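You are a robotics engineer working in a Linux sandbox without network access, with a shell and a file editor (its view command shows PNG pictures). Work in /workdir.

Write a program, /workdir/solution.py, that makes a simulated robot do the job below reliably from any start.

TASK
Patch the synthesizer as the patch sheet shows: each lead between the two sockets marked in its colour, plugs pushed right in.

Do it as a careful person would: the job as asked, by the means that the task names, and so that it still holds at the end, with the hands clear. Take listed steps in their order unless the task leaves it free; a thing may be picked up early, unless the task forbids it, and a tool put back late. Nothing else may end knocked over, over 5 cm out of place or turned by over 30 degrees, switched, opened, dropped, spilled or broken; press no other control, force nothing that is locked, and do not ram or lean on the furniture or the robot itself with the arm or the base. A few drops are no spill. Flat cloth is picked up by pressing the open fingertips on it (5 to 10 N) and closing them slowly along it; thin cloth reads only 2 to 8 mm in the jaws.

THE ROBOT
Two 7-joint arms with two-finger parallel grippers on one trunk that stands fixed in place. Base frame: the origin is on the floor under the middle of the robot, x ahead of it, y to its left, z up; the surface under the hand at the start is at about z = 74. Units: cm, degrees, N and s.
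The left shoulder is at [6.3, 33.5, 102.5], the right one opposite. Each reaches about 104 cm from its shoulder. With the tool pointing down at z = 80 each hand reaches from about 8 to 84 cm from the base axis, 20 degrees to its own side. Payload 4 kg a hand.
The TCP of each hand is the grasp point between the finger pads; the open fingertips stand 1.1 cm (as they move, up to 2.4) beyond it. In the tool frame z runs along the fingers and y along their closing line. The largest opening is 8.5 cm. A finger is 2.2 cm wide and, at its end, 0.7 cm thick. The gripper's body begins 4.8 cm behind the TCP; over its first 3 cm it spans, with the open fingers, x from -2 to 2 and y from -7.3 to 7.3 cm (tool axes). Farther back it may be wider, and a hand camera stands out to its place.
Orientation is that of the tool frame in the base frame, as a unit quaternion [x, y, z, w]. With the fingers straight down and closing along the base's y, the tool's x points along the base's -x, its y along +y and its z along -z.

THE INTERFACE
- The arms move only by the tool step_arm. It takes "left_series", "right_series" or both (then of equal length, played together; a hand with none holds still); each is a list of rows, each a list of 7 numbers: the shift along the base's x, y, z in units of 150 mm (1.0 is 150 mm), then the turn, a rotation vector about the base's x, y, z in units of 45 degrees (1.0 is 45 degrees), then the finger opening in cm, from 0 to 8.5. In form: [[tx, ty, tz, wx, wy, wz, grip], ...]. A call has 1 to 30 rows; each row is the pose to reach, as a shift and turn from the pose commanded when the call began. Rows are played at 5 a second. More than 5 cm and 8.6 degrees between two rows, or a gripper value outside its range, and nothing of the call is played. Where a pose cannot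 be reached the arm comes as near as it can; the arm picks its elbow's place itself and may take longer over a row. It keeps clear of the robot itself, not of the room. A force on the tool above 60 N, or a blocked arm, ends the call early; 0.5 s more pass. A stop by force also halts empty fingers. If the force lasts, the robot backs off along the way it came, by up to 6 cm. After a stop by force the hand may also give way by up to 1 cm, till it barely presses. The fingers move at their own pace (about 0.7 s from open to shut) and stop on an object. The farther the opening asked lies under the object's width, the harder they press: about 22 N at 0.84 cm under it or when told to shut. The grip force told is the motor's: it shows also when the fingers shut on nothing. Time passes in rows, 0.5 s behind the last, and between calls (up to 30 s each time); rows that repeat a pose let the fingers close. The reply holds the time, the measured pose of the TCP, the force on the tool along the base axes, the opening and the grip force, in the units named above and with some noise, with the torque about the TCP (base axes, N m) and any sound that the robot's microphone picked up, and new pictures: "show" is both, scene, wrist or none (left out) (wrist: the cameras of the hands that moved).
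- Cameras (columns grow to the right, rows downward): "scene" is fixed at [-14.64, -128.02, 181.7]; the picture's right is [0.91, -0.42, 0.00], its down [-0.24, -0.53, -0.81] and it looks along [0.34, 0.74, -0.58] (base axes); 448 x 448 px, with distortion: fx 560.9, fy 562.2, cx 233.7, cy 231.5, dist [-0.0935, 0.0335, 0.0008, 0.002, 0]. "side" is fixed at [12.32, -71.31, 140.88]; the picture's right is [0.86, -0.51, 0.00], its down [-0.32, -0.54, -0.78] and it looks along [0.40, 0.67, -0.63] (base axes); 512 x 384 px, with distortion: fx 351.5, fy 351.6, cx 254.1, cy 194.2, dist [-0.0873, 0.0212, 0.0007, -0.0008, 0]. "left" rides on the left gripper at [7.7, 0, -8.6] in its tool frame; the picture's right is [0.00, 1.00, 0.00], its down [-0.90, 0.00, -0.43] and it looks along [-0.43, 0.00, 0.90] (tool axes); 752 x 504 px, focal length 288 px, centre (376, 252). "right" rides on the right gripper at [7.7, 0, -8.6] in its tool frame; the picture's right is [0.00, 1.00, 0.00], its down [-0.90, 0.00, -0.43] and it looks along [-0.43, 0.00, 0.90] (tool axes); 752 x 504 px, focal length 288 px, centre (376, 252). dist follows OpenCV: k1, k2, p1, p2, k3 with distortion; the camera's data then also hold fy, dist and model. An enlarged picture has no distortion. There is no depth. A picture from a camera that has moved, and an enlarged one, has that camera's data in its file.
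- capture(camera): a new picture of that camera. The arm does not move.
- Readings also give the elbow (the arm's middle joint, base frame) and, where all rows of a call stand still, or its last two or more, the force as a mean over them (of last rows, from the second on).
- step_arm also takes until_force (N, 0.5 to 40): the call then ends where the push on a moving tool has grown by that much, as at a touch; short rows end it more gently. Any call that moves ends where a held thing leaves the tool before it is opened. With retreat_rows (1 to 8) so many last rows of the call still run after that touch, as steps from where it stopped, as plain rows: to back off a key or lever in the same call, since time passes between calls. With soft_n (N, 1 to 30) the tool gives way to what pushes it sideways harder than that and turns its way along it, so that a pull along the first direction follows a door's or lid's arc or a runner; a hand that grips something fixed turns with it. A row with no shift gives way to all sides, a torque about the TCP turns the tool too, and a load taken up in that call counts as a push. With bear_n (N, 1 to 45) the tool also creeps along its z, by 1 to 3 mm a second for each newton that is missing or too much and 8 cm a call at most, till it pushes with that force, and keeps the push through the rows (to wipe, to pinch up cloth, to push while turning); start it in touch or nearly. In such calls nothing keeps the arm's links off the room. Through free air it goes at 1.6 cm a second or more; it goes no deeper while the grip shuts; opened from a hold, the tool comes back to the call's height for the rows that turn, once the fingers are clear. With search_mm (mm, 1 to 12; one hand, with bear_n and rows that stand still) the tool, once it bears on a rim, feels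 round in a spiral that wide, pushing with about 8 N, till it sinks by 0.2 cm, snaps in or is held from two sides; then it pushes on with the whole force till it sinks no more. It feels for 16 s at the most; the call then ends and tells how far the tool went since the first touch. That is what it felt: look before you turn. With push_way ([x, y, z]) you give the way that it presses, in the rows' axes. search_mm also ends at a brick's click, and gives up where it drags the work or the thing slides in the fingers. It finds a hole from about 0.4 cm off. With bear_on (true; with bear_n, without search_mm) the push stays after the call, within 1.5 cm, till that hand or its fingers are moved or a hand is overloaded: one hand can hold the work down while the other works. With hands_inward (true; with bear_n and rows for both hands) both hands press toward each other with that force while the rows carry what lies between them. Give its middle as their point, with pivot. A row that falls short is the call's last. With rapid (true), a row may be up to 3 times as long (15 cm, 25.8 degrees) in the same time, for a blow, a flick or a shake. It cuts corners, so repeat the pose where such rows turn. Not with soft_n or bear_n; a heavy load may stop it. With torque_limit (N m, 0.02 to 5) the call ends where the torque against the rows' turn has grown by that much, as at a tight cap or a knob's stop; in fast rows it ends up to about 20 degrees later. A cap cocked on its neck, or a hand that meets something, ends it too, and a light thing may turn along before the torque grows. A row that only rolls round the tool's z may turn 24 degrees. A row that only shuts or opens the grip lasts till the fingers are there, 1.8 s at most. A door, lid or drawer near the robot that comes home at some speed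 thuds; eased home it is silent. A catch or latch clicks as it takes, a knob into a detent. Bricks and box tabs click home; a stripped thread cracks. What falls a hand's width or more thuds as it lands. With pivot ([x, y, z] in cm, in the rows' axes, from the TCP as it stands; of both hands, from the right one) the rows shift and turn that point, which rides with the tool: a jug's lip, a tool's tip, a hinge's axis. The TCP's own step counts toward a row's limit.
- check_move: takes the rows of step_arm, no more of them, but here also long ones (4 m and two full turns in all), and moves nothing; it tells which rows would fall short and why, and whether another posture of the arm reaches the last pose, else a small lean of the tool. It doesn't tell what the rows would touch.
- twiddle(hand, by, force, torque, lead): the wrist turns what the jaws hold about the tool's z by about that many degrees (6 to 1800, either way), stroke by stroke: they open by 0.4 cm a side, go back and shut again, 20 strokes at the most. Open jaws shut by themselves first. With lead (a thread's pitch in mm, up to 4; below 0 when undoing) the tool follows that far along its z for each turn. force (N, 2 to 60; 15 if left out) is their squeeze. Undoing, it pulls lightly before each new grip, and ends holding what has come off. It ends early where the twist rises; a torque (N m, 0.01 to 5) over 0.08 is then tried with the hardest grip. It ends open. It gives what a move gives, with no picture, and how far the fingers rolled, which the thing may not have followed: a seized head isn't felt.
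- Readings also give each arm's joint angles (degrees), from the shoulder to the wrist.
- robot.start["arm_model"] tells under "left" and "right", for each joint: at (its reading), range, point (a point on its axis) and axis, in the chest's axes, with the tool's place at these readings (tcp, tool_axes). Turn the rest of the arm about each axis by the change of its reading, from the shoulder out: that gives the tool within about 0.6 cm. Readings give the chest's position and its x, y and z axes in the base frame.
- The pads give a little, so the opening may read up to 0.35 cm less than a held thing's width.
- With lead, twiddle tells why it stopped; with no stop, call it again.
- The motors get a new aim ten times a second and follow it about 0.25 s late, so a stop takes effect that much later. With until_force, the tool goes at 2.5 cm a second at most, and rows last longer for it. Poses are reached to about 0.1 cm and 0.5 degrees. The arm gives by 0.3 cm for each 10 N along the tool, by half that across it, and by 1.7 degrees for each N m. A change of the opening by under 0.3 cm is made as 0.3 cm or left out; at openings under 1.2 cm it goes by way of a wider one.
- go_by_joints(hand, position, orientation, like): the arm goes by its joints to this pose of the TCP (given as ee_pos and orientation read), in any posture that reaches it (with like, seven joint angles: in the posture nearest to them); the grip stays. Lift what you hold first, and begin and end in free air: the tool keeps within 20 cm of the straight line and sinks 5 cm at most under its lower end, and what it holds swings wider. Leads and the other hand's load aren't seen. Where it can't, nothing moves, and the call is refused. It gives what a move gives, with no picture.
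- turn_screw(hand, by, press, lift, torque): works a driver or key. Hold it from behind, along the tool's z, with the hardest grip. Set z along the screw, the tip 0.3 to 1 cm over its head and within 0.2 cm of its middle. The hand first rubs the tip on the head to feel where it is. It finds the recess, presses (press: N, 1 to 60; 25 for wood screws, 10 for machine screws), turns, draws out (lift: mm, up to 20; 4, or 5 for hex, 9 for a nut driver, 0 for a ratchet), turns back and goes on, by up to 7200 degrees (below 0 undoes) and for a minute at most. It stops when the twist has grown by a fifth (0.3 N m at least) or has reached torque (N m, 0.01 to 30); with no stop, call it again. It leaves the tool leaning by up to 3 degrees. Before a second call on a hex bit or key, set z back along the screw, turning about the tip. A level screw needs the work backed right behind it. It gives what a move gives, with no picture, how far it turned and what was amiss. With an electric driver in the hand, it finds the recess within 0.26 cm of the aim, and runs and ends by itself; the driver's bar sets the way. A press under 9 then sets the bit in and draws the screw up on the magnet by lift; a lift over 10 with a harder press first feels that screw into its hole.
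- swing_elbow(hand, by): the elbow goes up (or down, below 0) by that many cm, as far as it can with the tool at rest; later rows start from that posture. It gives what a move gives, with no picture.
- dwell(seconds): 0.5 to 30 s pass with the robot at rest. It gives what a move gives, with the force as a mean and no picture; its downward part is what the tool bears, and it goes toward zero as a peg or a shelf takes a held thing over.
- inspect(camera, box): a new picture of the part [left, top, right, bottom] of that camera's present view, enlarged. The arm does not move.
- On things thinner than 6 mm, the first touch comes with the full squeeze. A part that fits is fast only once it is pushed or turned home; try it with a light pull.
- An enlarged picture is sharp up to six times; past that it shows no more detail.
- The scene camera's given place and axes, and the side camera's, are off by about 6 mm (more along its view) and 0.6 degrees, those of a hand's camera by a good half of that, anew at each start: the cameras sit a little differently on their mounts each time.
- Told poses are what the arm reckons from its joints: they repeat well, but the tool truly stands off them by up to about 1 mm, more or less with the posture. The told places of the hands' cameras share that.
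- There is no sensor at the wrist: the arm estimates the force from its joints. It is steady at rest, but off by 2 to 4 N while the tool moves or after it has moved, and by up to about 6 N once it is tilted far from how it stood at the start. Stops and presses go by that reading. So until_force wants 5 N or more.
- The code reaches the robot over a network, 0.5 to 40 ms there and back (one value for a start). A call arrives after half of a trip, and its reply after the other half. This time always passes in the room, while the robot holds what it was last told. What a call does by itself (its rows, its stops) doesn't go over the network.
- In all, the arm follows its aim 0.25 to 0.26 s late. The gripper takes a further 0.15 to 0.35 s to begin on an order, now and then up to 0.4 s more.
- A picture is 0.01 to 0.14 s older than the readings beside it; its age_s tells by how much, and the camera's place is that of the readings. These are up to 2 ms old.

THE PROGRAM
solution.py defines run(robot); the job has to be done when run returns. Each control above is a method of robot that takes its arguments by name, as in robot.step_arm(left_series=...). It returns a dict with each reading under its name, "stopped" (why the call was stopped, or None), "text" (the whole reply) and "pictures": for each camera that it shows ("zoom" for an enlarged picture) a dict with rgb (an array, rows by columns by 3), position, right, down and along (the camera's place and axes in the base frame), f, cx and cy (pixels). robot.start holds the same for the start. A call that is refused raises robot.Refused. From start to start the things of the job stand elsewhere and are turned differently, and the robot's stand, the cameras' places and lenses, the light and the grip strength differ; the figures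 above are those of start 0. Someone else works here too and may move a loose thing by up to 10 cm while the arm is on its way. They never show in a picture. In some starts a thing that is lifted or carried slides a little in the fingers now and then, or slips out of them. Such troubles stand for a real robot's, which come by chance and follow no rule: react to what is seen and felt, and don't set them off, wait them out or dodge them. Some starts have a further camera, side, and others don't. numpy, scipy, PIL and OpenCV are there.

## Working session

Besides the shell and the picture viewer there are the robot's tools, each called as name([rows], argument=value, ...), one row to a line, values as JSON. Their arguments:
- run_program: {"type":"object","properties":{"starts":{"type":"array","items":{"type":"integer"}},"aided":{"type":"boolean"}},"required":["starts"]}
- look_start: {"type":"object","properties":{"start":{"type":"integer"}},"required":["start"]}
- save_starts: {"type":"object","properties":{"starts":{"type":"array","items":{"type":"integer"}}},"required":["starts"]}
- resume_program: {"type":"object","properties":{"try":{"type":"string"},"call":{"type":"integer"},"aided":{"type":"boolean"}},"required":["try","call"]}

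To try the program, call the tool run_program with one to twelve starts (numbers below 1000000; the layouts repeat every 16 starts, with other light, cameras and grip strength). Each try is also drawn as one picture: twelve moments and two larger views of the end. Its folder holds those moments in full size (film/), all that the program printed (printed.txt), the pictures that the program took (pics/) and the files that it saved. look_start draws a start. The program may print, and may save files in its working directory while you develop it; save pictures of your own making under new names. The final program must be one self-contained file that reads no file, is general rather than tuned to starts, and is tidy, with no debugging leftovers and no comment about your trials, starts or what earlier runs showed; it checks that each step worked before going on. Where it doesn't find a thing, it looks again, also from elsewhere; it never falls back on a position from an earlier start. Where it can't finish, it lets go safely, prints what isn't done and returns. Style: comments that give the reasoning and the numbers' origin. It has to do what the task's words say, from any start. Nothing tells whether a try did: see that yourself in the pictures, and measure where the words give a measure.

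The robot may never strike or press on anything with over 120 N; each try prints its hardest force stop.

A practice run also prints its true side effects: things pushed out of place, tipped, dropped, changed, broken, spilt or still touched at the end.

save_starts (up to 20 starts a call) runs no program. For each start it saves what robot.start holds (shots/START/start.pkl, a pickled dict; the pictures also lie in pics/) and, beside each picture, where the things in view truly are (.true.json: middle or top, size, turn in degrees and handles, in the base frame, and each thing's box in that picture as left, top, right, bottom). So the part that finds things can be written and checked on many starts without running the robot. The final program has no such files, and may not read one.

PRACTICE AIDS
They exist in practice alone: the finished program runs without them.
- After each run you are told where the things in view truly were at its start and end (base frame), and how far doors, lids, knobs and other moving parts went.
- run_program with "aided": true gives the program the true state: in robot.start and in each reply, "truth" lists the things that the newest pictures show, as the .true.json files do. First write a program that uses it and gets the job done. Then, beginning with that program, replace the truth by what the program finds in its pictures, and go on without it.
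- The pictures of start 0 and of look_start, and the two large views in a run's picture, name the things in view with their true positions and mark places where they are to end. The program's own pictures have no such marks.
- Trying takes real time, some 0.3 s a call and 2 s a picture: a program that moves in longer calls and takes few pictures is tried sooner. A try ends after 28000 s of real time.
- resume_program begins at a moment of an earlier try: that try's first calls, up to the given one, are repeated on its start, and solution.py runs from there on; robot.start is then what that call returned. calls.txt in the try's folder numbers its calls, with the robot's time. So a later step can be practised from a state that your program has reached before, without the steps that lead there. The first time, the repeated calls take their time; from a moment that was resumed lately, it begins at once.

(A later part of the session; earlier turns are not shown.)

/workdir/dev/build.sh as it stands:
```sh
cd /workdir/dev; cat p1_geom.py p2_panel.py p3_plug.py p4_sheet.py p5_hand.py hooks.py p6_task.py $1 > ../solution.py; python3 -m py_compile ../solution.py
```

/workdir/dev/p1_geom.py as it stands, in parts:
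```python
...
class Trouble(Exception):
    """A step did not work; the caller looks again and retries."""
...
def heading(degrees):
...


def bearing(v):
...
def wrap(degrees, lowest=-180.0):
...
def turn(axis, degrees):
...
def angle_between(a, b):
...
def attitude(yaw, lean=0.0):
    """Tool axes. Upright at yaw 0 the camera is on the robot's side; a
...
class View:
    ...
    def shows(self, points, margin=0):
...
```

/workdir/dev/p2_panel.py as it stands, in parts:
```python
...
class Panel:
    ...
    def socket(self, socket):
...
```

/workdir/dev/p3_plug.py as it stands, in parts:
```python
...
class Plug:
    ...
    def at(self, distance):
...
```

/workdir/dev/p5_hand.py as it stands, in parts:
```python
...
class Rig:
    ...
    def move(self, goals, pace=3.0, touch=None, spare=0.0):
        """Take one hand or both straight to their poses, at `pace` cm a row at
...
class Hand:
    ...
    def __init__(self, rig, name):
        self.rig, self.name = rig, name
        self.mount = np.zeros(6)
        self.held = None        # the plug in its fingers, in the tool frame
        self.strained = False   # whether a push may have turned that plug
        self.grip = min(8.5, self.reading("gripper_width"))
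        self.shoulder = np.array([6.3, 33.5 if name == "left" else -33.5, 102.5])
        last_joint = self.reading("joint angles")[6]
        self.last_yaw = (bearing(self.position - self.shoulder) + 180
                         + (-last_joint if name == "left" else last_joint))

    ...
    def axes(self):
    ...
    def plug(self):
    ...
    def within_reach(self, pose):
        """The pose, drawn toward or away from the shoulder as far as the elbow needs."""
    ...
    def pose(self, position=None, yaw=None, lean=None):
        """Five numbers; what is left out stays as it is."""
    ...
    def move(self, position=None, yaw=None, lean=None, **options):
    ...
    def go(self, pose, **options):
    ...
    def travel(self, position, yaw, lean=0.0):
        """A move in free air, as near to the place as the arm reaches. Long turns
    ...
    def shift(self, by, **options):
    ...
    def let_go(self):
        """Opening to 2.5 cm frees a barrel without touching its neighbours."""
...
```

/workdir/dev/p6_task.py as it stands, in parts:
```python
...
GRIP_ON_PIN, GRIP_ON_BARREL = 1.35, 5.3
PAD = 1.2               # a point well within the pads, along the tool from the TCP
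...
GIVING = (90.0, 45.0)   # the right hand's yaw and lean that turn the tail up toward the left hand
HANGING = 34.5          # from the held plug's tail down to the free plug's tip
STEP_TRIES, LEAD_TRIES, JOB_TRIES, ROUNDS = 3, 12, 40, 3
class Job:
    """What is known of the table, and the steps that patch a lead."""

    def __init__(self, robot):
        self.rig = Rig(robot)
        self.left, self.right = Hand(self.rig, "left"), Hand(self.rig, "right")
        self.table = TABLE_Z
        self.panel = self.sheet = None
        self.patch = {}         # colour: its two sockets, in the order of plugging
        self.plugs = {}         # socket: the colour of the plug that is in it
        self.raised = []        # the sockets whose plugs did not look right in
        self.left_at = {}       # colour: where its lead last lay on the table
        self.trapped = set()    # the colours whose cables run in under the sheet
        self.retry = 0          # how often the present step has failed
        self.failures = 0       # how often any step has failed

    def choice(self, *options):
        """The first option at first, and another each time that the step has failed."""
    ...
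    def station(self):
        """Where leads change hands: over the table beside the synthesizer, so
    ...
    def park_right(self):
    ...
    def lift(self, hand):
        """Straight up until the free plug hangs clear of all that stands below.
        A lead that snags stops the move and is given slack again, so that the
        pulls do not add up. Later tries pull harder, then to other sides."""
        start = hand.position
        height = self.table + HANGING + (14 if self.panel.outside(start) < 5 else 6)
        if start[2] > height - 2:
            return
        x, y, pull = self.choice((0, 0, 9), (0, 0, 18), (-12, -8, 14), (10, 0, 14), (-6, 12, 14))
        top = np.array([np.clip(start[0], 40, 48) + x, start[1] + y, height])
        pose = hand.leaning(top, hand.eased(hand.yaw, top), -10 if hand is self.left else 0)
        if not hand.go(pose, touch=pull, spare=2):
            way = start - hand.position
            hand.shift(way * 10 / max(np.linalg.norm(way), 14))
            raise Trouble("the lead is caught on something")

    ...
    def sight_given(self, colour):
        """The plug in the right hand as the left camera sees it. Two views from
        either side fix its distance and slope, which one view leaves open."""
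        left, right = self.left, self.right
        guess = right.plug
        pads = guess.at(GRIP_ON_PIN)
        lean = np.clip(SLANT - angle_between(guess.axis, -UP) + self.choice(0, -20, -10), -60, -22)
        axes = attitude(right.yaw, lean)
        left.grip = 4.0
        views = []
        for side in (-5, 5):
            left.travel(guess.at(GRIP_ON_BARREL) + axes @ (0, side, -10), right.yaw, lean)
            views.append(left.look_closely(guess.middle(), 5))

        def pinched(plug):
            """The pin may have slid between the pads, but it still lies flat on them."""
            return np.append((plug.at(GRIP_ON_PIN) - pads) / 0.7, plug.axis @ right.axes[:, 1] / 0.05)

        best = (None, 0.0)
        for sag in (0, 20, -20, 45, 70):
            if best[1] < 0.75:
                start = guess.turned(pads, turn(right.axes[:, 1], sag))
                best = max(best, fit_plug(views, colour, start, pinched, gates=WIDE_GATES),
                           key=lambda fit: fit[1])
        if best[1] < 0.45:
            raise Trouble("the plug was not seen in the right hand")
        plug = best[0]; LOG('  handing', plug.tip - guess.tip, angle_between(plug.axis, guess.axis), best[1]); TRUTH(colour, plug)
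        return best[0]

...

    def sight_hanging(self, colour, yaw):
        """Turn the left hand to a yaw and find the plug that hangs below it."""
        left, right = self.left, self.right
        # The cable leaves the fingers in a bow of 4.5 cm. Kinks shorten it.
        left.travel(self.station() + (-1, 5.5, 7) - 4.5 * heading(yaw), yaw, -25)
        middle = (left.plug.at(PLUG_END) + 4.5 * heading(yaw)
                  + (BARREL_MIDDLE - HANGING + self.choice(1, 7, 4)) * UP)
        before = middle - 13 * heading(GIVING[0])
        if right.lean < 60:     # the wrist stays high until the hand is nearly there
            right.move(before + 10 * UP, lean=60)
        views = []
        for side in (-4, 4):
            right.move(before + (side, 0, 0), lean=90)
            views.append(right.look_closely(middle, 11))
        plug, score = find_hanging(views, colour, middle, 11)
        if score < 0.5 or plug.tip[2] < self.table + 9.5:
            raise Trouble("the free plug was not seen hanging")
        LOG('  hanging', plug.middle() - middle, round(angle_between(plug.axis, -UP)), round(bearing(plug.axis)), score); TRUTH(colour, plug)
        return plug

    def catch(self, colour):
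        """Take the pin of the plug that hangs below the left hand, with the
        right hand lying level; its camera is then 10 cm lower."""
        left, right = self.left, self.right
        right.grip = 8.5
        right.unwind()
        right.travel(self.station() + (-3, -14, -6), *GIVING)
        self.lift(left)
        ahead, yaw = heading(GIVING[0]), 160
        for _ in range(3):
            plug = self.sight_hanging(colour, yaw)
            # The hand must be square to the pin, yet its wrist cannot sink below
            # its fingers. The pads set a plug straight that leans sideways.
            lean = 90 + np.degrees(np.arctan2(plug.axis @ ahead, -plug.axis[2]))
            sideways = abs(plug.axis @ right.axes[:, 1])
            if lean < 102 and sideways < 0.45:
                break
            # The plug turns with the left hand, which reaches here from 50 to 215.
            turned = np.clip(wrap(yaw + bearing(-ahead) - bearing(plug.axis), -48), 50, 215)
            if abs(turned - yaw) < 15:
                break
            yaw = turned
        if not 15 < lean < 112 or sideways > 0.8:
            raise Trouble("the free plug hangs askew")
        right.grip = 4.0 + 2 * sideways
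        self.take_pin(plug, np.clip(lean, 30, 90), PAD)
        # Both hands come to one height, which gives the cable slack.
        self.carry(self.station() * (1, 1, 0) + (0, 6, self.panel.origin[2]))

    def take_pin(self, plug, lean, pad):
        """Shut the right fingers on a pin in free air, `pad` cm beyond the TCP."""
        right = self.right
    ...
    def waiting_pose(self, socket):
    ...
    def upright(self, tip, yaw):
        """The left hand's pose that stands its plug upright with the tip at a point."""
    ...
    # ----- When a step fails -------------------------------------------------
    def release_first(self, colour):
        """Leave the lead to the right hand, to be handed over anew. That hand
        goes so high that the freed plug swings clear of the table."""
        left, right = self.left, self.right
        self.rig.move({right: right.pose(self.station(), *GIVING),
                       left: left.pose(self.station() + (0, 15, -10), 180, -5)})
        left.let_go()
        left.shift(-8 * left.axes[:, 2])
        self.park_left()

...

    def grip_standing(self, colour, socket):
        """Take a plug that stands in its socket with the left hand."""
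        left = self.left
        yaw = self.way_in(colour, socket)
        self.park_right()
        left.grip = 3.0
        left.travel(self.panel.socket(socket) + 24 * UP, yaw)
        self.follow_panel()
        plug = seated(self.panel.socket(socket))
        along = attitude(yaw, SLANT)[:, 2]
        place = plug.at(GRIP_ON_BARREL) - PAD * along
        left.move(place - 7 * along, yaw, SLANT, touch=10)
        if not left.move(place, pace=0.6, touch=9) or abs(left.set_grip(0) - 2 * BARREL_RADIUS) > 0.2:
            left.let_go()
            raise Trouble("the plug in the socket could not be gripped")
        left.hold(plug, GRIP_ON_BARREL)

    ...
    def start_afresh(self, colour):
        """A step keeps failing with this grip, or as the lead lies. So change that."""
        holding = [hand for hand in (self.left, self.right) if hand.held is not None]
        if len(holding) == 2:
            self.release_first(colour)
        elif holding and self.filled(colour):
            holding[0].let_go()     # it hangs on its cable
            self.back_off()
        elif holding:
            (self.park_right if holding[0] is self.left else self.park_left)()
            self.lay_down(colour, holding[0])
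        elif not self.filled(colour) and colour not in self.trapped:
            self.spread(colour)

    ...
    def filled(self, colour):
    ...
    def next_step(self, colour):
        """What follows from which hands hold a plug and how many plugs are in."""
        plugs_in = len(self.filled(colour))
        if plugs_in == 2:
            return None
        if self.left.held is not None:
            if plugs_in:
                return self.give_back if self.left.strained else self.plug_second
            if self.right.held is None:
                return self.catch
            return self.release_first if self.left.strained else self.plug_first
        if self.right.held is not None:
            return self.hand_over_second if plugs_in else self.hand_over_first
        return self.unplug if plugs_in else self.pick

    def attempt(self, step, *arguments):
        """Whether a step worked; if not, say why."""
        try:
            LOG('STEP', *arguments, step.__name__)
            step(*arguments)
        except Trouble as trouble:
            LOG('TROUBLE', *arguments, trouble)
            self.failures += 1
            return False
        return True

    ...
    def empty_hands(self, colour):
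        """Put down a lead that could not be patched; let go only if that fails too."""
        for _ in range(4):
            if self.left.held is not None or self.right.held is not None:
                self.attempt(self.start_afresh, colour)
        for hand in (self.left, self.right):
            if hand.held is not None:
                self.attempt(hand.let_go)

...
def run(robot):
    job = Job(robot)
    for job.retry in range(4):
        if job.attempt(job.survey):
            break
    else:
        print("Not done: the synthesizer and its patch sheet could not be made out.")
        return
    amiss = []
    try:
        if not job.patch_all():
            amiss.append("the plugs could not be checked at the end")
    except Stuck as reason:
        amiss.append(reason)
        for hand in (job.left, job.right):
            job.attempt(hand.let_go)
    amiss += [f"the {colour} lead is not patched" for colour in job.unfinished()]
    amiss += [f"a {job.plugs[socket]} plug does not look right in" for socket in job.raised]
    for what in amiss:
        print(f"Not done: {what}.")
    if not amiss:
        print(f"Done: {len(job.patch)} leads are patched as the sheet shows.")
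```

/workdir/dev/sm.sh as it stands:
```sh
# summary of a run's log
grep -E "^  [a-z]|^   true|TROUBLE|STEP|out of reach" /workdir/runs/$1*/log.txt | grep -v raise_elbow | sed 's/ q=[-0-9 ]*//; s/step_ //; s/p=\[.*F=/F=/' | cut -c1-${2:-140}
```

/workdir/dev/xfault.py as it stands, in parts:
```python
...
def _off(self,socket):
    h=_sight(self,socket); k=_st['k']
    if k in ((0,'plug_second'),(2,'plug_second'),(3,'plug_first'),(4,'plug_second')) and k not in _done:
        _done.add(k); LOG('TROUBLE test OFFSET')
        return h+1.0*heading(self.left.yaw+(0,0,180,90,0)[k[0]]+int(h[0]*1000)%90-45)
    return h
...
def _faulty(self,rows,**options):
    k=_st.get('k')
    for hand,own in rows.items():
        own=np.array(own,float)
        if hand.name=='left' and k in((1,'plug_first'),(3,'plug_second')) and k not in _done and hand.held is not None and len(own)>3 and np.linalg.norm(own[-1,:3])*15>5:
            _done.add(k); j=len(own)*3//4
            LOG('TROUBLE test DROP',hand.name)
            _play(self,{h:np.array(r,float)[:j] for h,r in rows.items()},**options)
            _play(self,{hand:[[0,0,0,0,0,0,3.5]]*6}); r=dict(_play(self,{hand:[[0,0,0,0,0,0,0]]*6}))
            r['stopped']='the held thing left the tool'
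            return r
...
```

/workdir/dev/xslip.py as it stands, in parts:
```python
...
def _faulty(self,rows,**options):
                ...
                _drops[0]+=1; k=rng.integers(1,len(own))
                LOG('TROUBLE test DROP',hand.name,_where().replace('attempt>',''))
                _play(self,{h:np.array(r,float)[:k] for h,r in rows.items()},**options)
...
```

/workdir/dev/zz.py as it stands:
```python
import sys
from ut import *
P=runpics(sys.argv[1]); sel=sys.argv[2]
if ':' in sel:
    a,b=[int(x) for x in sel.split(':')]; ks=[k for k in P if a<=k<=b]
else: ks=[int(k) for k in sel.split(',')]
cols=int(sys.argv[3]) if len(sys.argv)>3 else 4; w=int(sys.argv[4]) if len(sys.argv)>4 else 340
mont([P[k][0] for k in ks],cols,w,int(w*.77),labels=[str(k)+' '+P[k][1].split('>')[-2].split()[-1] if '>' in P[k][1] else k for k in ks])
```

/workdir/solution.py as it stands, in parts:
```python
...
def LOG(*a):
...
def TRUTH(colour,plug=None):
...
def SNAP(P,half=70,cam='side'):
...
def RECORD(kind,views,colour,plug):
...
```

View /workdir/tmp/v.png

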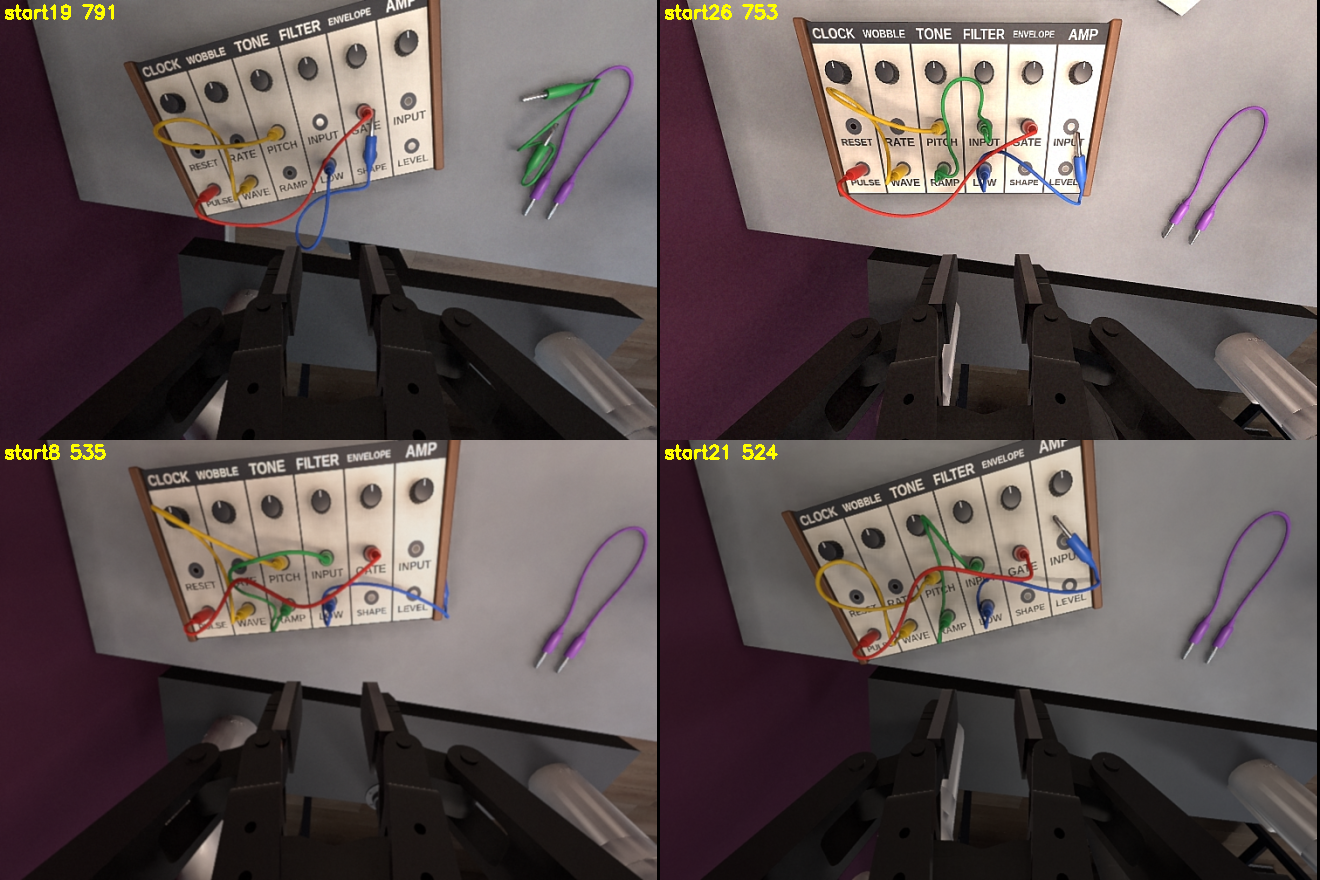

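```bash
cd /workdir/dev; cat > e7.py <<'EOF'
def sub(f,a,b):
    s=open(f).read(); assert s.count(a)==1,(f,a,s.count(a)); open(f,'w').write(s.replace(a,b))
f='p6_task.py'
sub(f,'''        pulls do not add up. Later tries pull harder, then to other sides."""''','''        pulls do not add up. Later tries pull harder, or to other sides with less
        than the 12 N that would slide the synthesizer."""''')
sub(f,'''(-12, -8, 14), (10, 0, 14), (-6, 12, 14))''','''(-12, -8, 9), (10, 0, 9), (-6, 12, 9))''')
sub(f,'''HANGING = 34.5 ''','''DANGLING = 160.0        # the left hand's yaw while the free plug hangs below it
HANGING = 34.5 ''')
sub(f,'''    def sight_hanging(self, colour, yaw):''','''    def dangling_pose(self, yaw):
        """The cable leaves the left fingers in a bow of 4.5 cm, so the hand goes
        round the hanging cable when it turns."""
        place = self.station() + (-1, 5.5, 7) - 4.5 * heading(yaw)
        return self.left.within_reach(self.left.pose(place, yaw, -25))

    def sight_hanging(self, colour, yaw):''')
sub(f,'''        # The cable leaves the fingers in a bow of 4.5 cm. Kinks shorten it.
        left.travel(self.station() + (-1, 5.5, 7) - 4.5 * heading(yaw), yaw, -25)
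        middle''','''        left.travel(self.dangling_pose(yaw)[:3], yaw, -25)
        # Kinks shorten the cable, so later tries look higher.
        middle''')
sub(f,'''        ahead, yaw = heading(GIVING[0]), 160
''','''        ahead, yaw = heading(GIVING[0]), DANGLING
''')
sub(f,'''            if lean < 102 and sideways < 0.45:
                break
            # The plug turns with the left hand, which reaches here from 50 to 215.
            turned = np.clip(wrap(yaw + bearing(-ahead) - bearing(plug.axis), -48), 50, 215)
''','''            if lean < 102 and sideways < 0.6:
                break
            # The plug turns with the left hand, which reaches here from 50 to 215.
            # It is to point past the right camera, which cannot fit it end on.
            turns = wrap(yaw + bearing(-ahead) + np.array([-40, 40]) - bearing(plug.axis), -48)
            turned = np.clip(turns[np.argmin(abs(turns - DANGLING))], 50, 215)
''')
sub(f,'''        self.take_pin(plug, np.clip(lean, 30, 90), PAD)
''','''        self.take_pin(plug, np.clip(lean, 30, 90), PAD)
        if yaw < DANGLING - 30:
            # Turned back later, the hand would wind the cable round its plug.
            for back in ((yaw + DANGLING) / 2, DANGLING):
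                left.go(self.dangling_pose(back) - (0, 0, 2, 0, 0), spare=2)
''')
a=open(f).read()
i=a.index('    def release_first('); j=a.index('    def grip_standing(')
a=a[:i]+'''    def release_free_end(self, colour):
        """The catch in reverse: the right hand's plug is left hanging below the left hand."""
        left, right = self.left, self.right
        below = right.pose(self.station() + (-3, -6, -14), *GIVING)
        if not self.rig.move({left: self.dangling_pose(DANGLING), right: below}, touch=10, spare=2):
            raise Trouble(f"the {colour} lead is caught on something")
        right.let_go()
        right.shift(-8 * right.axes[:, 2])

    def give_back(self, colour):
        """A hand-over in reverse, so that the plug can be sighted and gripped anew.
        The middle of the pads leaves room for a plug that has turned by 25 degrees."""
        left, right = self.left, self.right
        if self.filled(colour):
            pin = self.waiting_pose(self.patch[colour][0])[:3]
        else:
            self.lift(left)
            self.park_right()
            pin = self.station()
        lean = self.upright(pin, 0)[4] + GIVING[1] - 90
        place = pin - attitude(GIVING[0], lean) @ left.held.at(GRIP_ON_PIN)
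        if not left.move(place, GIVING[0], lean, touch=9):
            raise Trouble("the way back to the right hand is blocked")
        right.grip = 4.0
        guess = left.plug.turned(left.position, turn(left.axes[:, 1], self.choice(0, 20, -20)))
        self.take_pin(guess, GIVING[1], 0.5)
        left.let_go()
        left.shift(-8 * left.axes[:, 2])

'''+a[j:]
open(f,'w').write(a)
sub(f,'''        holding = [hand for hand in (self.left, self.right) if hand.held is not None]
        if len(holding) == 2:
            self.release_first(colour)
        elif holding and self.filled(colour):
''','''        holding = [hand for hand in (self.left, self.right) if hand.held is not None]
        if self.next_step(colour) in (self.plug_first, self.plug_second):
            self.left.strained = True
        elif len(holding) == 2:
            self.right.let_go()
        elif holding and self.filled(colour):
''')
sub(f,'''            if plugs_in:
                return self.give_back if self.left.strained else self.plug_second
            if self.right.held is None:
                return self.catch
            return self.release_first if self.left.strained else self.plug_first
''','''            if self.left.strained:
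                return self.give_back if self.right.held is None else self.release_free_end
            if plugs_in:
                return self.plug_second
            return self.catch if self.right.held is None else self.plug_first
''')
sub(f,'''        for _ in range(4):
            if self.left.held is not None or''','''        for _ in range(5):
            if self.left.held is not None or''')
sub('p5_hand.py','''# whether a push may have turned that plug''','''# whether that plug may have turned, as under a push''')
EOF
python3 e7.py
sed -e "s/if k in ((0,'plug_second'),(2,'plug_second'),(3,'plug_first'),(4,'plug_second'))/if k in ((0,'plug_first'),)/" -e "s/k in((1,'plug_first'),(3,'plug_second'))/k in((1,'plug_first'),)/" xfault.py > xfault2.py
cat >> xfault2.py <<'EOF'
_rp=Job.read_patch
def _two(self):
    _rp(self); self.patch=dict(list(self.patch.items())[:2])
Job.read_patch=_two
LEAD_TRIES=5; ROUNDS=1
EOF
sh build.sh xfault2.py && echo ok
```

```text
ok
```

run_program(starts=[8,19,22,26])

```text
start 8: the program ran to its end; ended at 731 s after 329 calls; force stops 0; side effects: none; picture: runs/051_start8/film.png
truly, at the start (base frame, cm): red patch lead middle [54.0, -32.2, 74.3]; red plug middle [43.0, -29.8, 74.7], turned -117.0 degrees; red plug middle [44.5, -26.1, 74.7], turned 68.0 degrees; yellow patch lead middle [43.7, -10.0, 74.3]; yellow plug middle [32.6, -12.0, 74.7], turned -90.0 degrees; yellow plug middle [32.6, -8.0, 74.7], turned 90.0 degrees; green patch lead middle [40.5, 4.2, 74.3]; green plug middle [31.8, -3.1, 74.7], turned -58.0 degrees; green plug middle [29.8, 0.2, 74.7], turned 122.0 degrees; blue patch lead middle [40.4, -32.3, 74.3]; blue plug middle [31.2, -38.8, 74.7], turned -65.0 degrees;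 blue plug middle [29.5, -35.2, 74.7], turned 116.0 degrees; purple patch lead middle [44.4, -17.8, 74.3]; purple plug middle [33.3, -19.3, 74.7], turned -93.0 degrees; purple plug middle [33.4, -15.4, 74.7], turned 88.0 degrees; synthesizer amp knob middle [48.5, 12.9, 80.1], turned to 135.0 degrees (shut 0.0, open 270.0)
truly, at the end (base frame, cm): red patch lead middle [54.0, -32.2, 74.3]; red plug middle [43.0, -29.8, 74.7], turned -117.0 degrees; red plug middle [44.5, -26.1, 74.7], turned 68.0 degrees; yellow patch lead middle [32.9, 26.8, 82.3]; yellow plug middle [32.4, 30.3, 79.9], turned 170.0 degrees; yellow plug middle [38.9, 26.6, 79.9], turned -96.0 degrees; green patch lead middle [37.2, 18.8, 82.3]; green plug middle [40.3, 14.4, 79.9], turned 38.0 degrees; green plug middle [33.9, 25.2, 79.9], turned 159.0 degrees; blue patch lead middle [40.4, -32.3, 74.3]; blue plug middle [31.2, -38.8, 74.7], turned -65.0 degrees; blue plug middle [29.5, -35.2, 74.7], turned 116.0 degrees; purple patch lead middle [44.4, -17.8, 74.3]; purple plug middle [33.3, -19.3, 74.7], turned -93.0 degrees; purple plug middle [33.4, -15.4, 74.7], turned 88.0 degrees; synthesizer filter knob middle [45.7, 23.1, 80.0], turned to 135.0 degrees (shut 0.0, open 270.0)
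truly, parts that move: synthesizer amp knob turns from 0 (shut) to 270 (open) degrees: 135 at the start, 135 to 135 on the way, 135 at the end; synthesizer filter knob turns from 0 (shut) to 270 (open) degrees: 135 at the start, 135 to 135 on the way, 135 at the end; synthesizer tone knob turns from 0 (shut) to 270 (open) degrees: 135 at the start, 135 to 135 on the way, 135 at the end; synthesizer envelope knob turns from 0 (shut) to 270 (open) degrees: 135 at the start, 135 to 135 on the way, 135 at the end; synthesizer clock knob turns from 0 (shut) to 270 (open) degrees: 135 at the start, 135 to 135 on the way, 135 at the end; synthesizer wobble knob turns from 0 (shut) to 270 (open) degrees: 135 at the start, 135 to 135 on the way, 135 at the end
Not done: the green lead is not patched.

start 19: the program ran to its end; ended at 712 s after 304 calls; force stops 0; side effects: none; picture: runs/051_start19/film.png
truly, at the start (base frame, cm): red patch lead middle [44.4, -26.0, 74.3]; red plug middle [33.7, -29.8, 74.7], turned -84.0 degrees; red plug middle [33.3, -25.9, 74.7], turned 96.0 degrees; yellow patch lead middle [48.7, -5.2, 74.5]; yellow plug middle [37.6, -7.0, 74.7], turned -90.0 degrees; yellow plug middle [37.6, -3.0, 74.7], turned -90.0 degrees; green patch lead middle [58.0, -3.1, 74.3]; green plug middle [46.9, -5.0, 74.7], turned -91.0 degrees; green plug middle [46.9, -1.0, 74.7], turned 90.0 degrees; blue patch lead middle [53.7, -31.4, 74.3]; blue plug middle [42.6, -33.4, 74.7], turned -90.0 degrees; blue plug middle [42.7, -29.7, 74.7], turned 93.0 degrees; purple patch lead middle [48.7, -11.8, 74.3]; purple plug middle [37.6, -13.8, 74.7], turned -90.0 degrees; purple plug middle [37.6, -9.8, 74.7], turned 90.0 degrees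; synthesizer amp knob middle [51.7, 17.2, 80.0], turned to 135.0 degrees (shut 0.0, open 270.0)
truly, at the end (base frame, cm): red patch lead middle [44.4, -26.0, 74.3]; red plug middle [33.7, -29.8, 74.7], turned -84.0 degrees; red plug middle [33.3, -25.9, 74.7], turned 96.0 degrees; yellow patch lead middle [38.9, 34.2, 87.1]; yellow plug middle [40.5, 29.8, 79.9], turned 7.0 degrees; yellow plug middle [33.7, 32.7, 79.9], turned 164.0 degrees; green patch lead middle [37.8, 24.1, 82.3]; green plug middle [42.5, 24.9, 79.9], turned -52.0 degrees; green plug middle [35.7, 27.8, 79.9], turned 69.0 degrees; blue patch lead middle [53.7, -31.4, 74.3]; blue plug middle [42.6, -33.4, 74.7], turned -90.0 degrees; blue plug middle [42.7, -29.7, 74.7], turned 93.0 degrees; purple patch lead middle [48.7, -11.8, 74.3]; purple plug middle [37.6, -13.8, 74.7], turned -90.0 degrees; purple plug middle [37.6, -9.8, 74.7], turned 90.0 degrees; synthesizer filter knob middle [47.7, 27.0, 80.0], turned to 135.0 degrees (shut 0.0, open 270.0)
truly, parts that move: synthesizer amp knob turns from 0 (shut) to 270 (open) degrees: 135 at the start, 135 to 135 on the way, 135 at the end; synthesizer filter knob turns from 0 (shut) to 270 (open) degrees: 135 at the start, 135 to 135 on the way, 135 at the end; synthesizer tone knob turns from 0 (shut) to 270 (open) degrees: 135 at the start, 135 to 135 on the way, 135 at the end; synthesizer envelope knob turns from 0 (shut) to 270 (open) degrees: 135 at the start, 135 to 135 on the way, 135 at the end; synthesizer clock knob turns from 0 (shut) to 270 (open) degrees: 135 at the start, 135 to 135 on the way, 135 at the end; synthesizer wobble knob turns from 0 (shut) to 270 (open) degrees: 135 at the start, 135 to 135 on the way, 135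 at the end
Done: 2 leads are patched as the sheet shows.

start 22: the program ran to its end; ended at 715 s after 308 calls; force stops 0; side effects: none; picture: runs/051_start22/film.png
truly, at the start (base frame, cm): red patch lead middle [37.5, -26.9, 74.3]; red plug middle [26.9, -30.8, 74.7], turned -80.0 degrees; red plug middle [26.2, -26.9, 74.7], turned 100.0 degrees; yellow patch lead middle [43.7, -10.0, 74.3]; yellow plug middle [32.6, -12.0, 74.7], turned -90.0 degrees; yellow plug middle [32.6, -8.0, 74.7], turned 90.0 degrees; green patch lead middle [49.7, -2.7, 74.3]; green plug middle [38.5, -4.1, 74.7], turned -93.0 degrees; green plug middle [38.7, -0.2, 74.7], turned 88.0 degrees; blue patch lead middle [51.1, -36.4, 74.3]; blue plug middle [39.9, -37.8, 74.7], turned -93.0 degrees; blue plug middle [40.0, -33.9, 74.7], turned 88.0 degrees; purple patch lead middle [44.2, -17.6, 74.3]; purple plug middle [33.0, -19.3, 74.7], turned -92.0 degrees; purple plug middle [33.1, -15.3, 74.7], turned 89.0 degrees; synthesizer amp knob middle [46.9, 7.4, 80.0], turned to 135.0 degrees (shut 0.0, open 270.0)
truly, at the end (base frame, cm): red patch lead middle [37.5, -26.9, 74.3]; red plug middle [26.9, -30.8, 74.7], turned -80.0 degrees; red plug middle [26.2, -26.9, 74.7], turned 100.0 degrees; yellow patch lead middle [37.7, 25.5, 82.2]; yellow plug middle [38.4, 29.6, 79.9], turned 161.0 degrees; yellow plug middle [43.0, 23.8, 79.9], turned -117.0 degrees; green patch lead middle [38.0, 19.6, 82.2]; green plug middle [42.4, 18.5, 79.9], turned -83.0 degrees; green plug middle [37.8, 24.3, 79.9], turned 59.0 degrees; blue patch lead middle [51.1, -36.4, 74.3]; blue plug middle [39.9, -37.8, 74.7], turned -93.0 degrees; blue plug middle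 [40.0, -33.9, 74.7], turned 88.0 degrees; purple patch lead middle [44.2, -17.6, 74.3]; purple plug middle [33.0, -19.3, 74.7], turned -92.0 degrees; purple plug middle [33.1, -15.3, 74.7], turned 89.0 degrees; synthesizer filter knob middle [48.0, 17.9, 80.0], turned to 135.0 degrees (shut 0.0, open 270.0)
truly, parts that move: synthesizer amp knob turns from 0 (shut) to 270 (open) degrees: 135 at the start, 135 to 135 on the way, 135 at the end; synthesizer tone knob turns from 0 (shut) to 270 (open) degrees: 135 at the start, 135 to 135 on the way, 135 at the end; synthesizer filter knob turns from 0 (shut) to 270 (open) degrees: 135 at the start, 135 to 135 on the way, 135 at the end; synthesizer envelope knob turns from 0 (shut) to 270 (open) degrees: 135 at the start, 135 to 135 on the way, 135 at the end; synthesizer clock knob turns from 0 (shut) to 270 (open) degrees: 135 at the start, 135 to 135 on the way, 135 at the end; synthesizer wobble knob turns from 0 (shut) to 270 (open) degrees: 135 at the start, 135 to 135 on the way, 135 at the end
Done: 2 leads are patched as the sheet shows.

start 26: the program ran to its end; ended at 725 s after 322 calls; force stops 0; side effects: none; picture: runs/051_start26/film.png
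truly, at the start (base frame, cm): red patch lead middle [44.4, -18.1, 74.3]; red plug middle [33.3, -20.5, 74.7], turned -90.0 degrees; red plug middle [33.3, -16.5, 74.7], turned 91.0 degrees; yellow patch lead middle [43.7, -0.2, 74.3]; yellow plug middle [32.6, -2.0, 74.7], turned -90.0 degrees; yellow plug middle [32.6, 2.0, 74.7], turned 90.0 degrees; green patch lead middle [45.8, 6.2, 74.4]; green plug middle [34.5, 5.4, 74.7], turned -98.0 degrees; green plug middle [35.0, 9.3, 74.7], turned 82.0 degrees; blue patch lead middle [49.2, -24.0, 74.4]; blue plug middle [38.9, -28.6, 74.7], turned -75.0 degrees; blue plug middle [37.9, -24.7, 74.7], turned 105.0 degrees; purple patch lead middle [43.7, -6.9, 74.3]; purple plug middle [32.6, -8.8, 74.7], turned -90.0 degrees; purple plug middle [32.6, -4.8, 74.7], turned 90.0 degrees; synthesizer amp knob middle [49.4, 19.9, 80.0], turned to 135.0 degrees (shut 0.0, open 270.0)
truly, at the end (base frame, cm): red patch lead middle [44.4, -18.1, 74.3]; red plug middle [33.3, -20.5, 74.7], turned -90.0 degrees; red plug middle [33.3, -16.5, 74.7], turned 91.0 degrees; yellow patch lead middle [35.4, 35.2, 82.3]; yellow plug middle [35.2, 39.0, 79.9], turned 162.0 degrees; yellow plug middle [41.3, 34.6, 79.9], turned -100.0 degrees; green patch lead middle [37.0, 29.5, 82.2]; green plug middle [42.1, 29.4, 79.9], turned -64.0 degrees; green plug middle [36.1, 33.7, 79.9], turned 69.0 degrees; blue patch lead middle [49.2, -24.0, 74.4]; blue plug middle [38.9, -28.6, 74.7], turned -75.0 degrees; blue plug middle [37.9, -24.7, 74.7], turned 105.0 degrees; purple patch lead middle [43.7, -6.9, 74.3]; purple plug middle [32.6, -8.8, 74.7], turned -90.0 degrees; purple plug middle [32.6, -4.8, 74.7], turned 90.0 degrees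; synthesizer filter knob middle [47.7, 30.3, 80.0], turned to 135.0 degrees (shut 0.0, open 270.0)
truly, parts that move: synthesizer amp knob turns from 0 (shut) to 270 (open) degrees: 135 at the start, 135 to 135 on the way, 135 at the end; synthesizer envelope knob turns from 0 (shut) to 270 (open) degrees: 135 at the start, 135 to 135 on the way, 135 at the end; synthesizer filter knob turns from 0 (shut) to 270 (open) degrees: 135 at the start, 135 to 135 on the way, 135 at the end; synthesizer tone knob turns from 0 (shut) to 270 (open) degrees: 135 at the start, 135 to 135 on the way, 135 at the end; synthesizer clock knob turns from 0 (shut) to 270 (open) degrees: 135 at the start, 135 to 135 on the way, 135 at the end; synthesizer wobble knob turns from 0 (shut) to 270 (open) degrees: 135 at the start, 135 to 135 on the way, 135 at the end
Done: 2 leads are patched as the sheet shows.
```

```bash
cd /workdir/dev; python3 tl.py 051 | sed 's/pick ho1 catch P1 /= /g; s/test DROP/DROP/g; s/a move was stopped: held thing left tool/gone/g; s/pin did not find socket/nofind/g; s/lead is caught on something/caught/g' | cut -c1-1200;  awk '/^STEP green plug_second/{p=1} p' ../runs/051_start8/log.txt | cut -c1-230 | sed 's/ q=[-0-9 ]*/ /; s/_attempt>//; s/attempt>//; s/>_faulty//' | head -48
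```

```text
/051_start19 survey 
  YELLOW: = [#87 test OFFSET] s [#93 nofind] release_free_end give_back ho1 catch P1 p ho2 P2 p 
  GREEN: = [#220 DROP left] {#222 thud} [#223 gone] ho1 catch askew26@70 askew26@-42 P1 p ho2 P2 p inspect ok
/051_start22 survey 
  YELLOW: = [#82 test OFFSET] s [#88 nofind] release_free_end give_back ho1 turned20 catch askew21@91 P1 p ho2 P2 p 
  GREEN: = [#223 DROP left] {#225 thud} [#226 gone] ho1 catch askew27@81 askew27@-32 P1 s p ho2 turned8 P2 p inspect ok
/051_start26 survey 
  YELLOW: = [#89 test OFFSET] s [#95 nofind] release_free_end give_back ho1 turned18 catch P1 p ho2 P2 p 
  GREEN: pick ho1 turned9 catch P1 [#232 DROP left] {#234 thud} [#235 gone] ho1 turned9 catch askew24@81 askew24@-29 P1 s p ho2 P2 s p inspect g1 ok
s/051_start8 survey 
  YELLOW: = [#84 test OFFSET] s [#90 nofind] release_free_end give_back ho1 turned19 catch askew23@91 askew21@92 P1 p ho2 P2 p 
  GREEN: pick ho1 [#202 caught] ho1 turned62 [#213 plug has turned too far in fingers] ho1 catch P1 [#239 DROP left] {#241 thud} [#242 gone] ho1 catch askew24@66 askew25@-45 P1 s p ho2 P2 [#308 a move was stopped: stopped in row 7 (left h] P2 [#314 way down to socket is blocked] start_afresh start_afresh {#317 thud} inspect g1 ok
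STEP green plug_second
#308 t=704 step_ l glide p=[ 40.25  21.58 101.24] y=110 l=0 F=[-0.7, -0.5, -0.3] w=1.32 g=31.0 stopped in row 7 (left hand): the held thing left the tool
TROUBLE green a move was stopped: stopped in row 7 (left hand): the held thing left the tool; the commanded pose is now the measured one
STEP back_off
#309 t=705 step_ l back_off>rest p=[ 40.25  21.58 101.22] y=110 l=0 F=[-0.8, -0.4, -0.1] w=1.32 g=31.2 
#310 t=706 step_ r back_off>rest p=[ 40.   -24.94 108.05] y=90 l=0 F=[-0.1, -0.2, -1.5] w=2.49 g=0.1 
STEP green plug_second
#311 t=708 step_ l glide p=[ 40.2   21.57 101.24] y=140 l=-0 F=[-0.6, -0.6, 0.2] w=1.32 g=31.7 
#312 PIC left plug_second>follow_panel>look
  panel 0.06557273563860719
#313 PIC left plug_second>check_grip>look_closely
  front 2.860000000000002
#314 t=710 step_ l glide p=[ 40.17  21.57 101.28] y=140 l=-0 F=[2.4, 1.2, -2.0] w=1.32 g=32.2 stopped in row 1 (left hand): force
TROUBLE green the way down to the socket is blocked
STEP back_off
#315 t=712 step_ l back_off>rest p=[ 40.16  21.58 101.3 ] y=140 l=-0 F=[-0.5, 1.1, 1.4] w=1.32 g=31.7 
#316 t=713 step_ r back_off>rest p=[ 40.   -24.94 108.05] y=90 l=0 F=[-0.1, -0.1, -1.4] w=2.49 g=0.1 
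STEP green start_afresh
STEP green start_afresh
#317 t=715 step_ l let_go>set_grip>rest p=[ 40.18  21.59 101.29] y=140 l=0 F=[0.5, 0.4, 0.7] w=2.52 g=0.0 heard: thud
#318 t=716 step_ l start_afresh>back_off>rest p=[ 40.18  21.59 101.29] y=140 l=0 F=[0.4, 0.4, 0.7] w=2.52 g=0.0 
#319 t=718 step_ r start_afresh>back_off>rest p=[ 40.   -24.94 108.05] y=90 l=0 F=[-0.1, -0.2, -1.5] w=2.49 g=0.0 
STEP inspect
#320 t=720 step_ l glide p=[ 34.36  34.35 115.26] y=110 l=-0 F=[-0.9, -0.5, 1.1] w=8.49 g=0.1 
#321 PIC left inspect>follow_panel>look
  panel 0.09193260350814395
#322 t=724 step_ l glide p=[ 43.48  22.56 103.92] y=150 l=22 F=[-1.0, -0.4, -0.6] w=8.49 g=0.0 
#323 PIC left inspect>aim>look
#324 PIC left patch_all>inspect>look_closely
  gaps 150 {(2, 0)} set()
#325 t=728 step_ l glide p=[ 28.87  16.84 104.06] y=60 l=22 F=[1.7, 0.6, 1.0] w=8.49 g=0.0 
#326 PIC left inspect>aim>look
#327 PIC left patch_all>inspect>look_closely
  gaps 60 set() set()
STEP back_off
#328 t=730 step_ l back_off>rest p=[ 28.9   16.85 104.05] y=60 l=22 F=[1.6, 0.7, 1.0] w=8.49 g=0.0 
#329 t=731 step_ r back_off>rest p=[ 40.   -24.94 108.05] y=90 l=0 F=[-1.3, -0.5, 0.2] w=2.49 g=0.1 
```

```bash
cd /workdir/dev; python3 zz.py 051_start8 280:324 4 330; sed -n '/^#30[0-8] /p' ../runs/051_start8/log.txt | cut -c1-200 | sed 's/ q=[-0-9 ]*/ /; s/_attempt>//; s/attempt>//; s/>_faulty//'
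```

```text
#300 PIC left hand_over_second>take_over>sight_given>look_closely
#301 t=681 step_ l glide p=[ 29.87  18.19 105.31] y=89 l=-26 F=[-0.6, -0.6, 2.2] w=4.05 g=0.0 
#302 t=682 step_ l glide p=[ 29.67  15.94 100.96] y=90 l=-26 F=[-2.4, 0.8, 1.9] w=4.08 g=0.1 
#303 t=684 step_ l glide p=[29.81 14.73 98.11] y=90 l=-26 F=[-0.1, 1.0, 1.8] w=4.08 g=0.1 
#304 t=691 step_ l take_over>set_grip>rest p=[29.85 14.75 98.13] y=90 l=-26 F=[0.5, 1.2, 1.5] w=1.41 g=32.3 
#305 t=693 step_ r let_go>set_grip>rest p=[29.76 10.3  95.22] y=90 l=45 F=[0.1, 0.4, 3.5] w=2.49 g=0.0 
#306 t=694 step_ r glide p=[ 29.76   5.35 100.19] y=90 l=45 F=[-1.1, 1.0, 1.8] w=2.49 g=0.2 
#307 t=698 step_ r glide p=[ 39.97 -24.95 108.1 ] y=90 l=0 F=[0.1, -0.2, -0.8] w=2.49 g=0.1 
#308 t=704 step_ l glide p=[ 40.25  21.58 101.24] y=110 l=0 F=[-0.7, -0.5, -0.3] w=1.32 g=31.0 stopped in row 7 (left hand): the held thing left the tool
```

View /workdir/tmp/v.png

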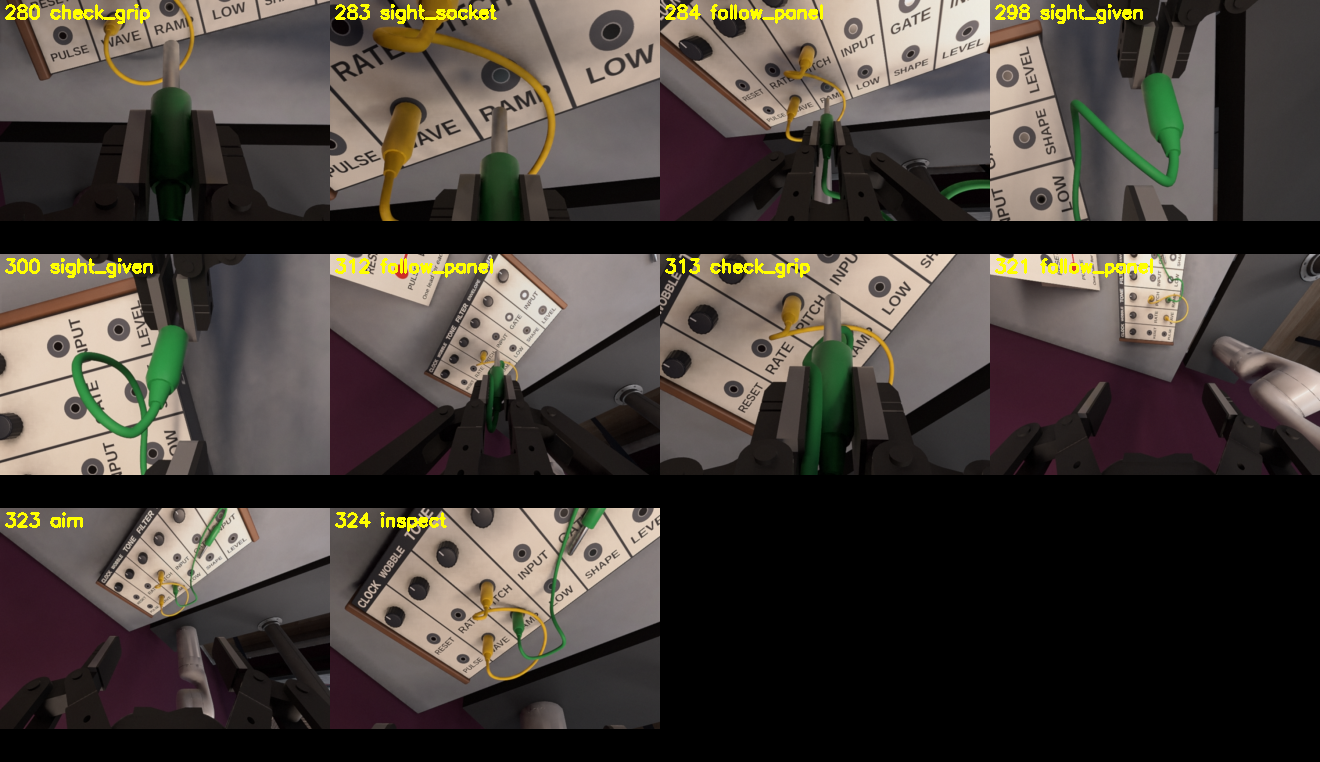

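```bash
cd /workdir/dev; cat > p0_head.py <<'EOF'
"""Patch the synthesizer as its patch sheet shows.

The hand cameras find the panel, read the sheet and are calibrated on the
panel's sockets. Then each lead goes through the same steps:

    pick              the right hand takes a lying plug by its pin
    hand_over_first   the left hand takes that plug by its barrel
    catch             the right hand takes the other plug, which hangs below
    plug_first        the left hand pushes its plug in until it snaps
    hand_over_second  the left hand takes the other plug from the right
    plug_second       and pushes that in too

So no plug is let go before it is in its socket. Each step checks its own
result by sight, by the fingers' opening, by force or by sound. The next step
follows from what the hands hold and what is plugged in, so the same loop also
recovers from a slip. At the end every plug is looked at again.

Lengths are in cm, angles in degrees and forces in N, in the base frame.
"""
EOF
cat > e8.py <<'EOF'
def sub(f,a,b):
    s=open(f).read(); assert s.count(a)==1,(f,a,s.count(a)); open(f,'w').write(s.replace(a,b))
f='p6_task.py'
sub(f,'''        plug = best[0]; LOG('  handing', plug.tip - guess.tip, angle_between(plug.axis, guess.axis), best[1]); TRUTH(colour, plug)
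''','''        LOG('  handing', best[0].tip - guess.tip, angle_between(best[0].axis, guess.axis), best[1])
''')
sub(f,'''        """Whether a step worked; if not, say why."""
        try:
            LOG('STEP', *arguments, step.__name__)
            step(*arguments)
        except Trouble as trouble:
            LOG('TROUBLE', *arguments, trouble)
''','''        """Whether a step worked; if not, say why. A fit that breaks down on a
        poor picture is a failed step like any other."""
        try:
            LOG('STEP', *arguments, step.__name__)
            step(*arguments)
        except (Trouble, ValueError, cv2.error) as trouble:
            LOG('TROUBLE', *arguments, trouble)
            print("Setback:", *arguments[:1], f"{step.__name__}: {trouble}.")
''')
sub(f,'''    for job.retry in range(4):
        if job.attempt(job.survey):
''','''    for retry in range(4):
        job.retry = retry
        if job.attempt(job.survey):
''')
EOF
python3 e8.py
cat > final.py <<'EOF'
import re,ast
s=''.join(open(f).read() for f in 'p0_head.py p1_geom.py p2_panel.py p3_plug.py p4_sheet.py p5_hand.py p6_task.py'.split())
s=''.join(l for l in s.splitlines(True) if not re.match(r'\s*(LOG|TRUTH|SNAP|RECORD)\(',l))
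s=re.sub(r'\n{4,}','\n\n\n',s)
s=re.sub(r'(?<!\n)\n\n(# -{20,}\n# (?!Sizes).*\n# -{20,})',r'\n\n\n\1',s)
assert not re.search(r'LOG|TRUTH|SNAP|RECORD',s)
t=ast.parse(s)
names=[n.id for n in ast.walk(t) if isinstance(n,ast.Name) and isinstance(n.ctx,ast.Load)]+[n.attr for n in ast.walk(t) if isinstance(n,ast.Attribute) and isinstance(n.ctx,ast.Load)]
for n in ast.walk(t):
    if isinstance(n,(ast.FunctionDef,ast.ClassDef)) and n.name not in names and n.name not in('run','__init__'): print('unused',n.name)
    if isinstance(n,ast.Name) and isinstance(n.ctx,ast.Store) and n.id not in names and n.id!='_': print('unused name',n.id)
    if isinstance(n,ast.Attribute) and isinstance(n.ctx,ast.Store) and n.attr not in names: print('unused attr',n.attr)
    if isinstance(n,ast.alias) and (n.asname or n.name) not in names: print('unused import',n.name)
    if isinstance(n,ast.FunctionDef):
        loads={x.id for x in ast.walk(n) if isinstance(x,ast.Name) and isinstance(x.ctx,ast.Load)}
        for x in ast.walk(n):
            if isinstance(x,ast.Name) and isinstance(x.ctx,ast.Store) and x.id not in loads and x.id!='_': print('unused local',n.name,x.id)
        for a in n.args.args:
            if a.arg not in loads and a.arg!='self': print('unused arg',n.name,a.arg)
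for i,l in enumerate(s.splitlines(),1):
    if len(l)>100: print('long',i,len(l),l.strip()[:60])
open('../solution.py','w').write(s); print(len(s.splitlines()),'lines')
EOF
python3 final.py; python3 --version; head -5 ../runs/051_start8/calls.txt | cut -c1-200; ls ../runs/051_start8
```

```text
unused name BARREL_END
long 1027 104 self.panel = find_panel(view, z, Panel([x - 2, y + 8, z], 0)
long 1036 104 self.left.travel(place, max(self.panel.yaw, bearing(place - 
long 1270 105 lean = next((lean for lean in range(15, 45, 5) if left.reach
long 1341 102 return np.append((plug.at(GRIP_ON_PIN) - pads) / 0.7, plug.a
long 1607 101 left.go(low + np.append(step * heading(low[3] + way), (twist
long 1609 102 and left.go(left.within_reach(left.pose([*left.position[:2],
long 1655 102 if not left.move(place, pace=0.6, touch=9) or abs(left.set_g
long 1747 104 right.travel(np.append(right.position[:2], self.table + 30),
1890 lines
Python 3.13.15
1 2.0 s step_arm
2 3.9 s swing_elbow
3 5.5 s step_arm
4 6.6 s step_arm
5 7.5 s step_arm
calls.txt
film
film.png
log.txt
pics
printed.txt
solution.py
```

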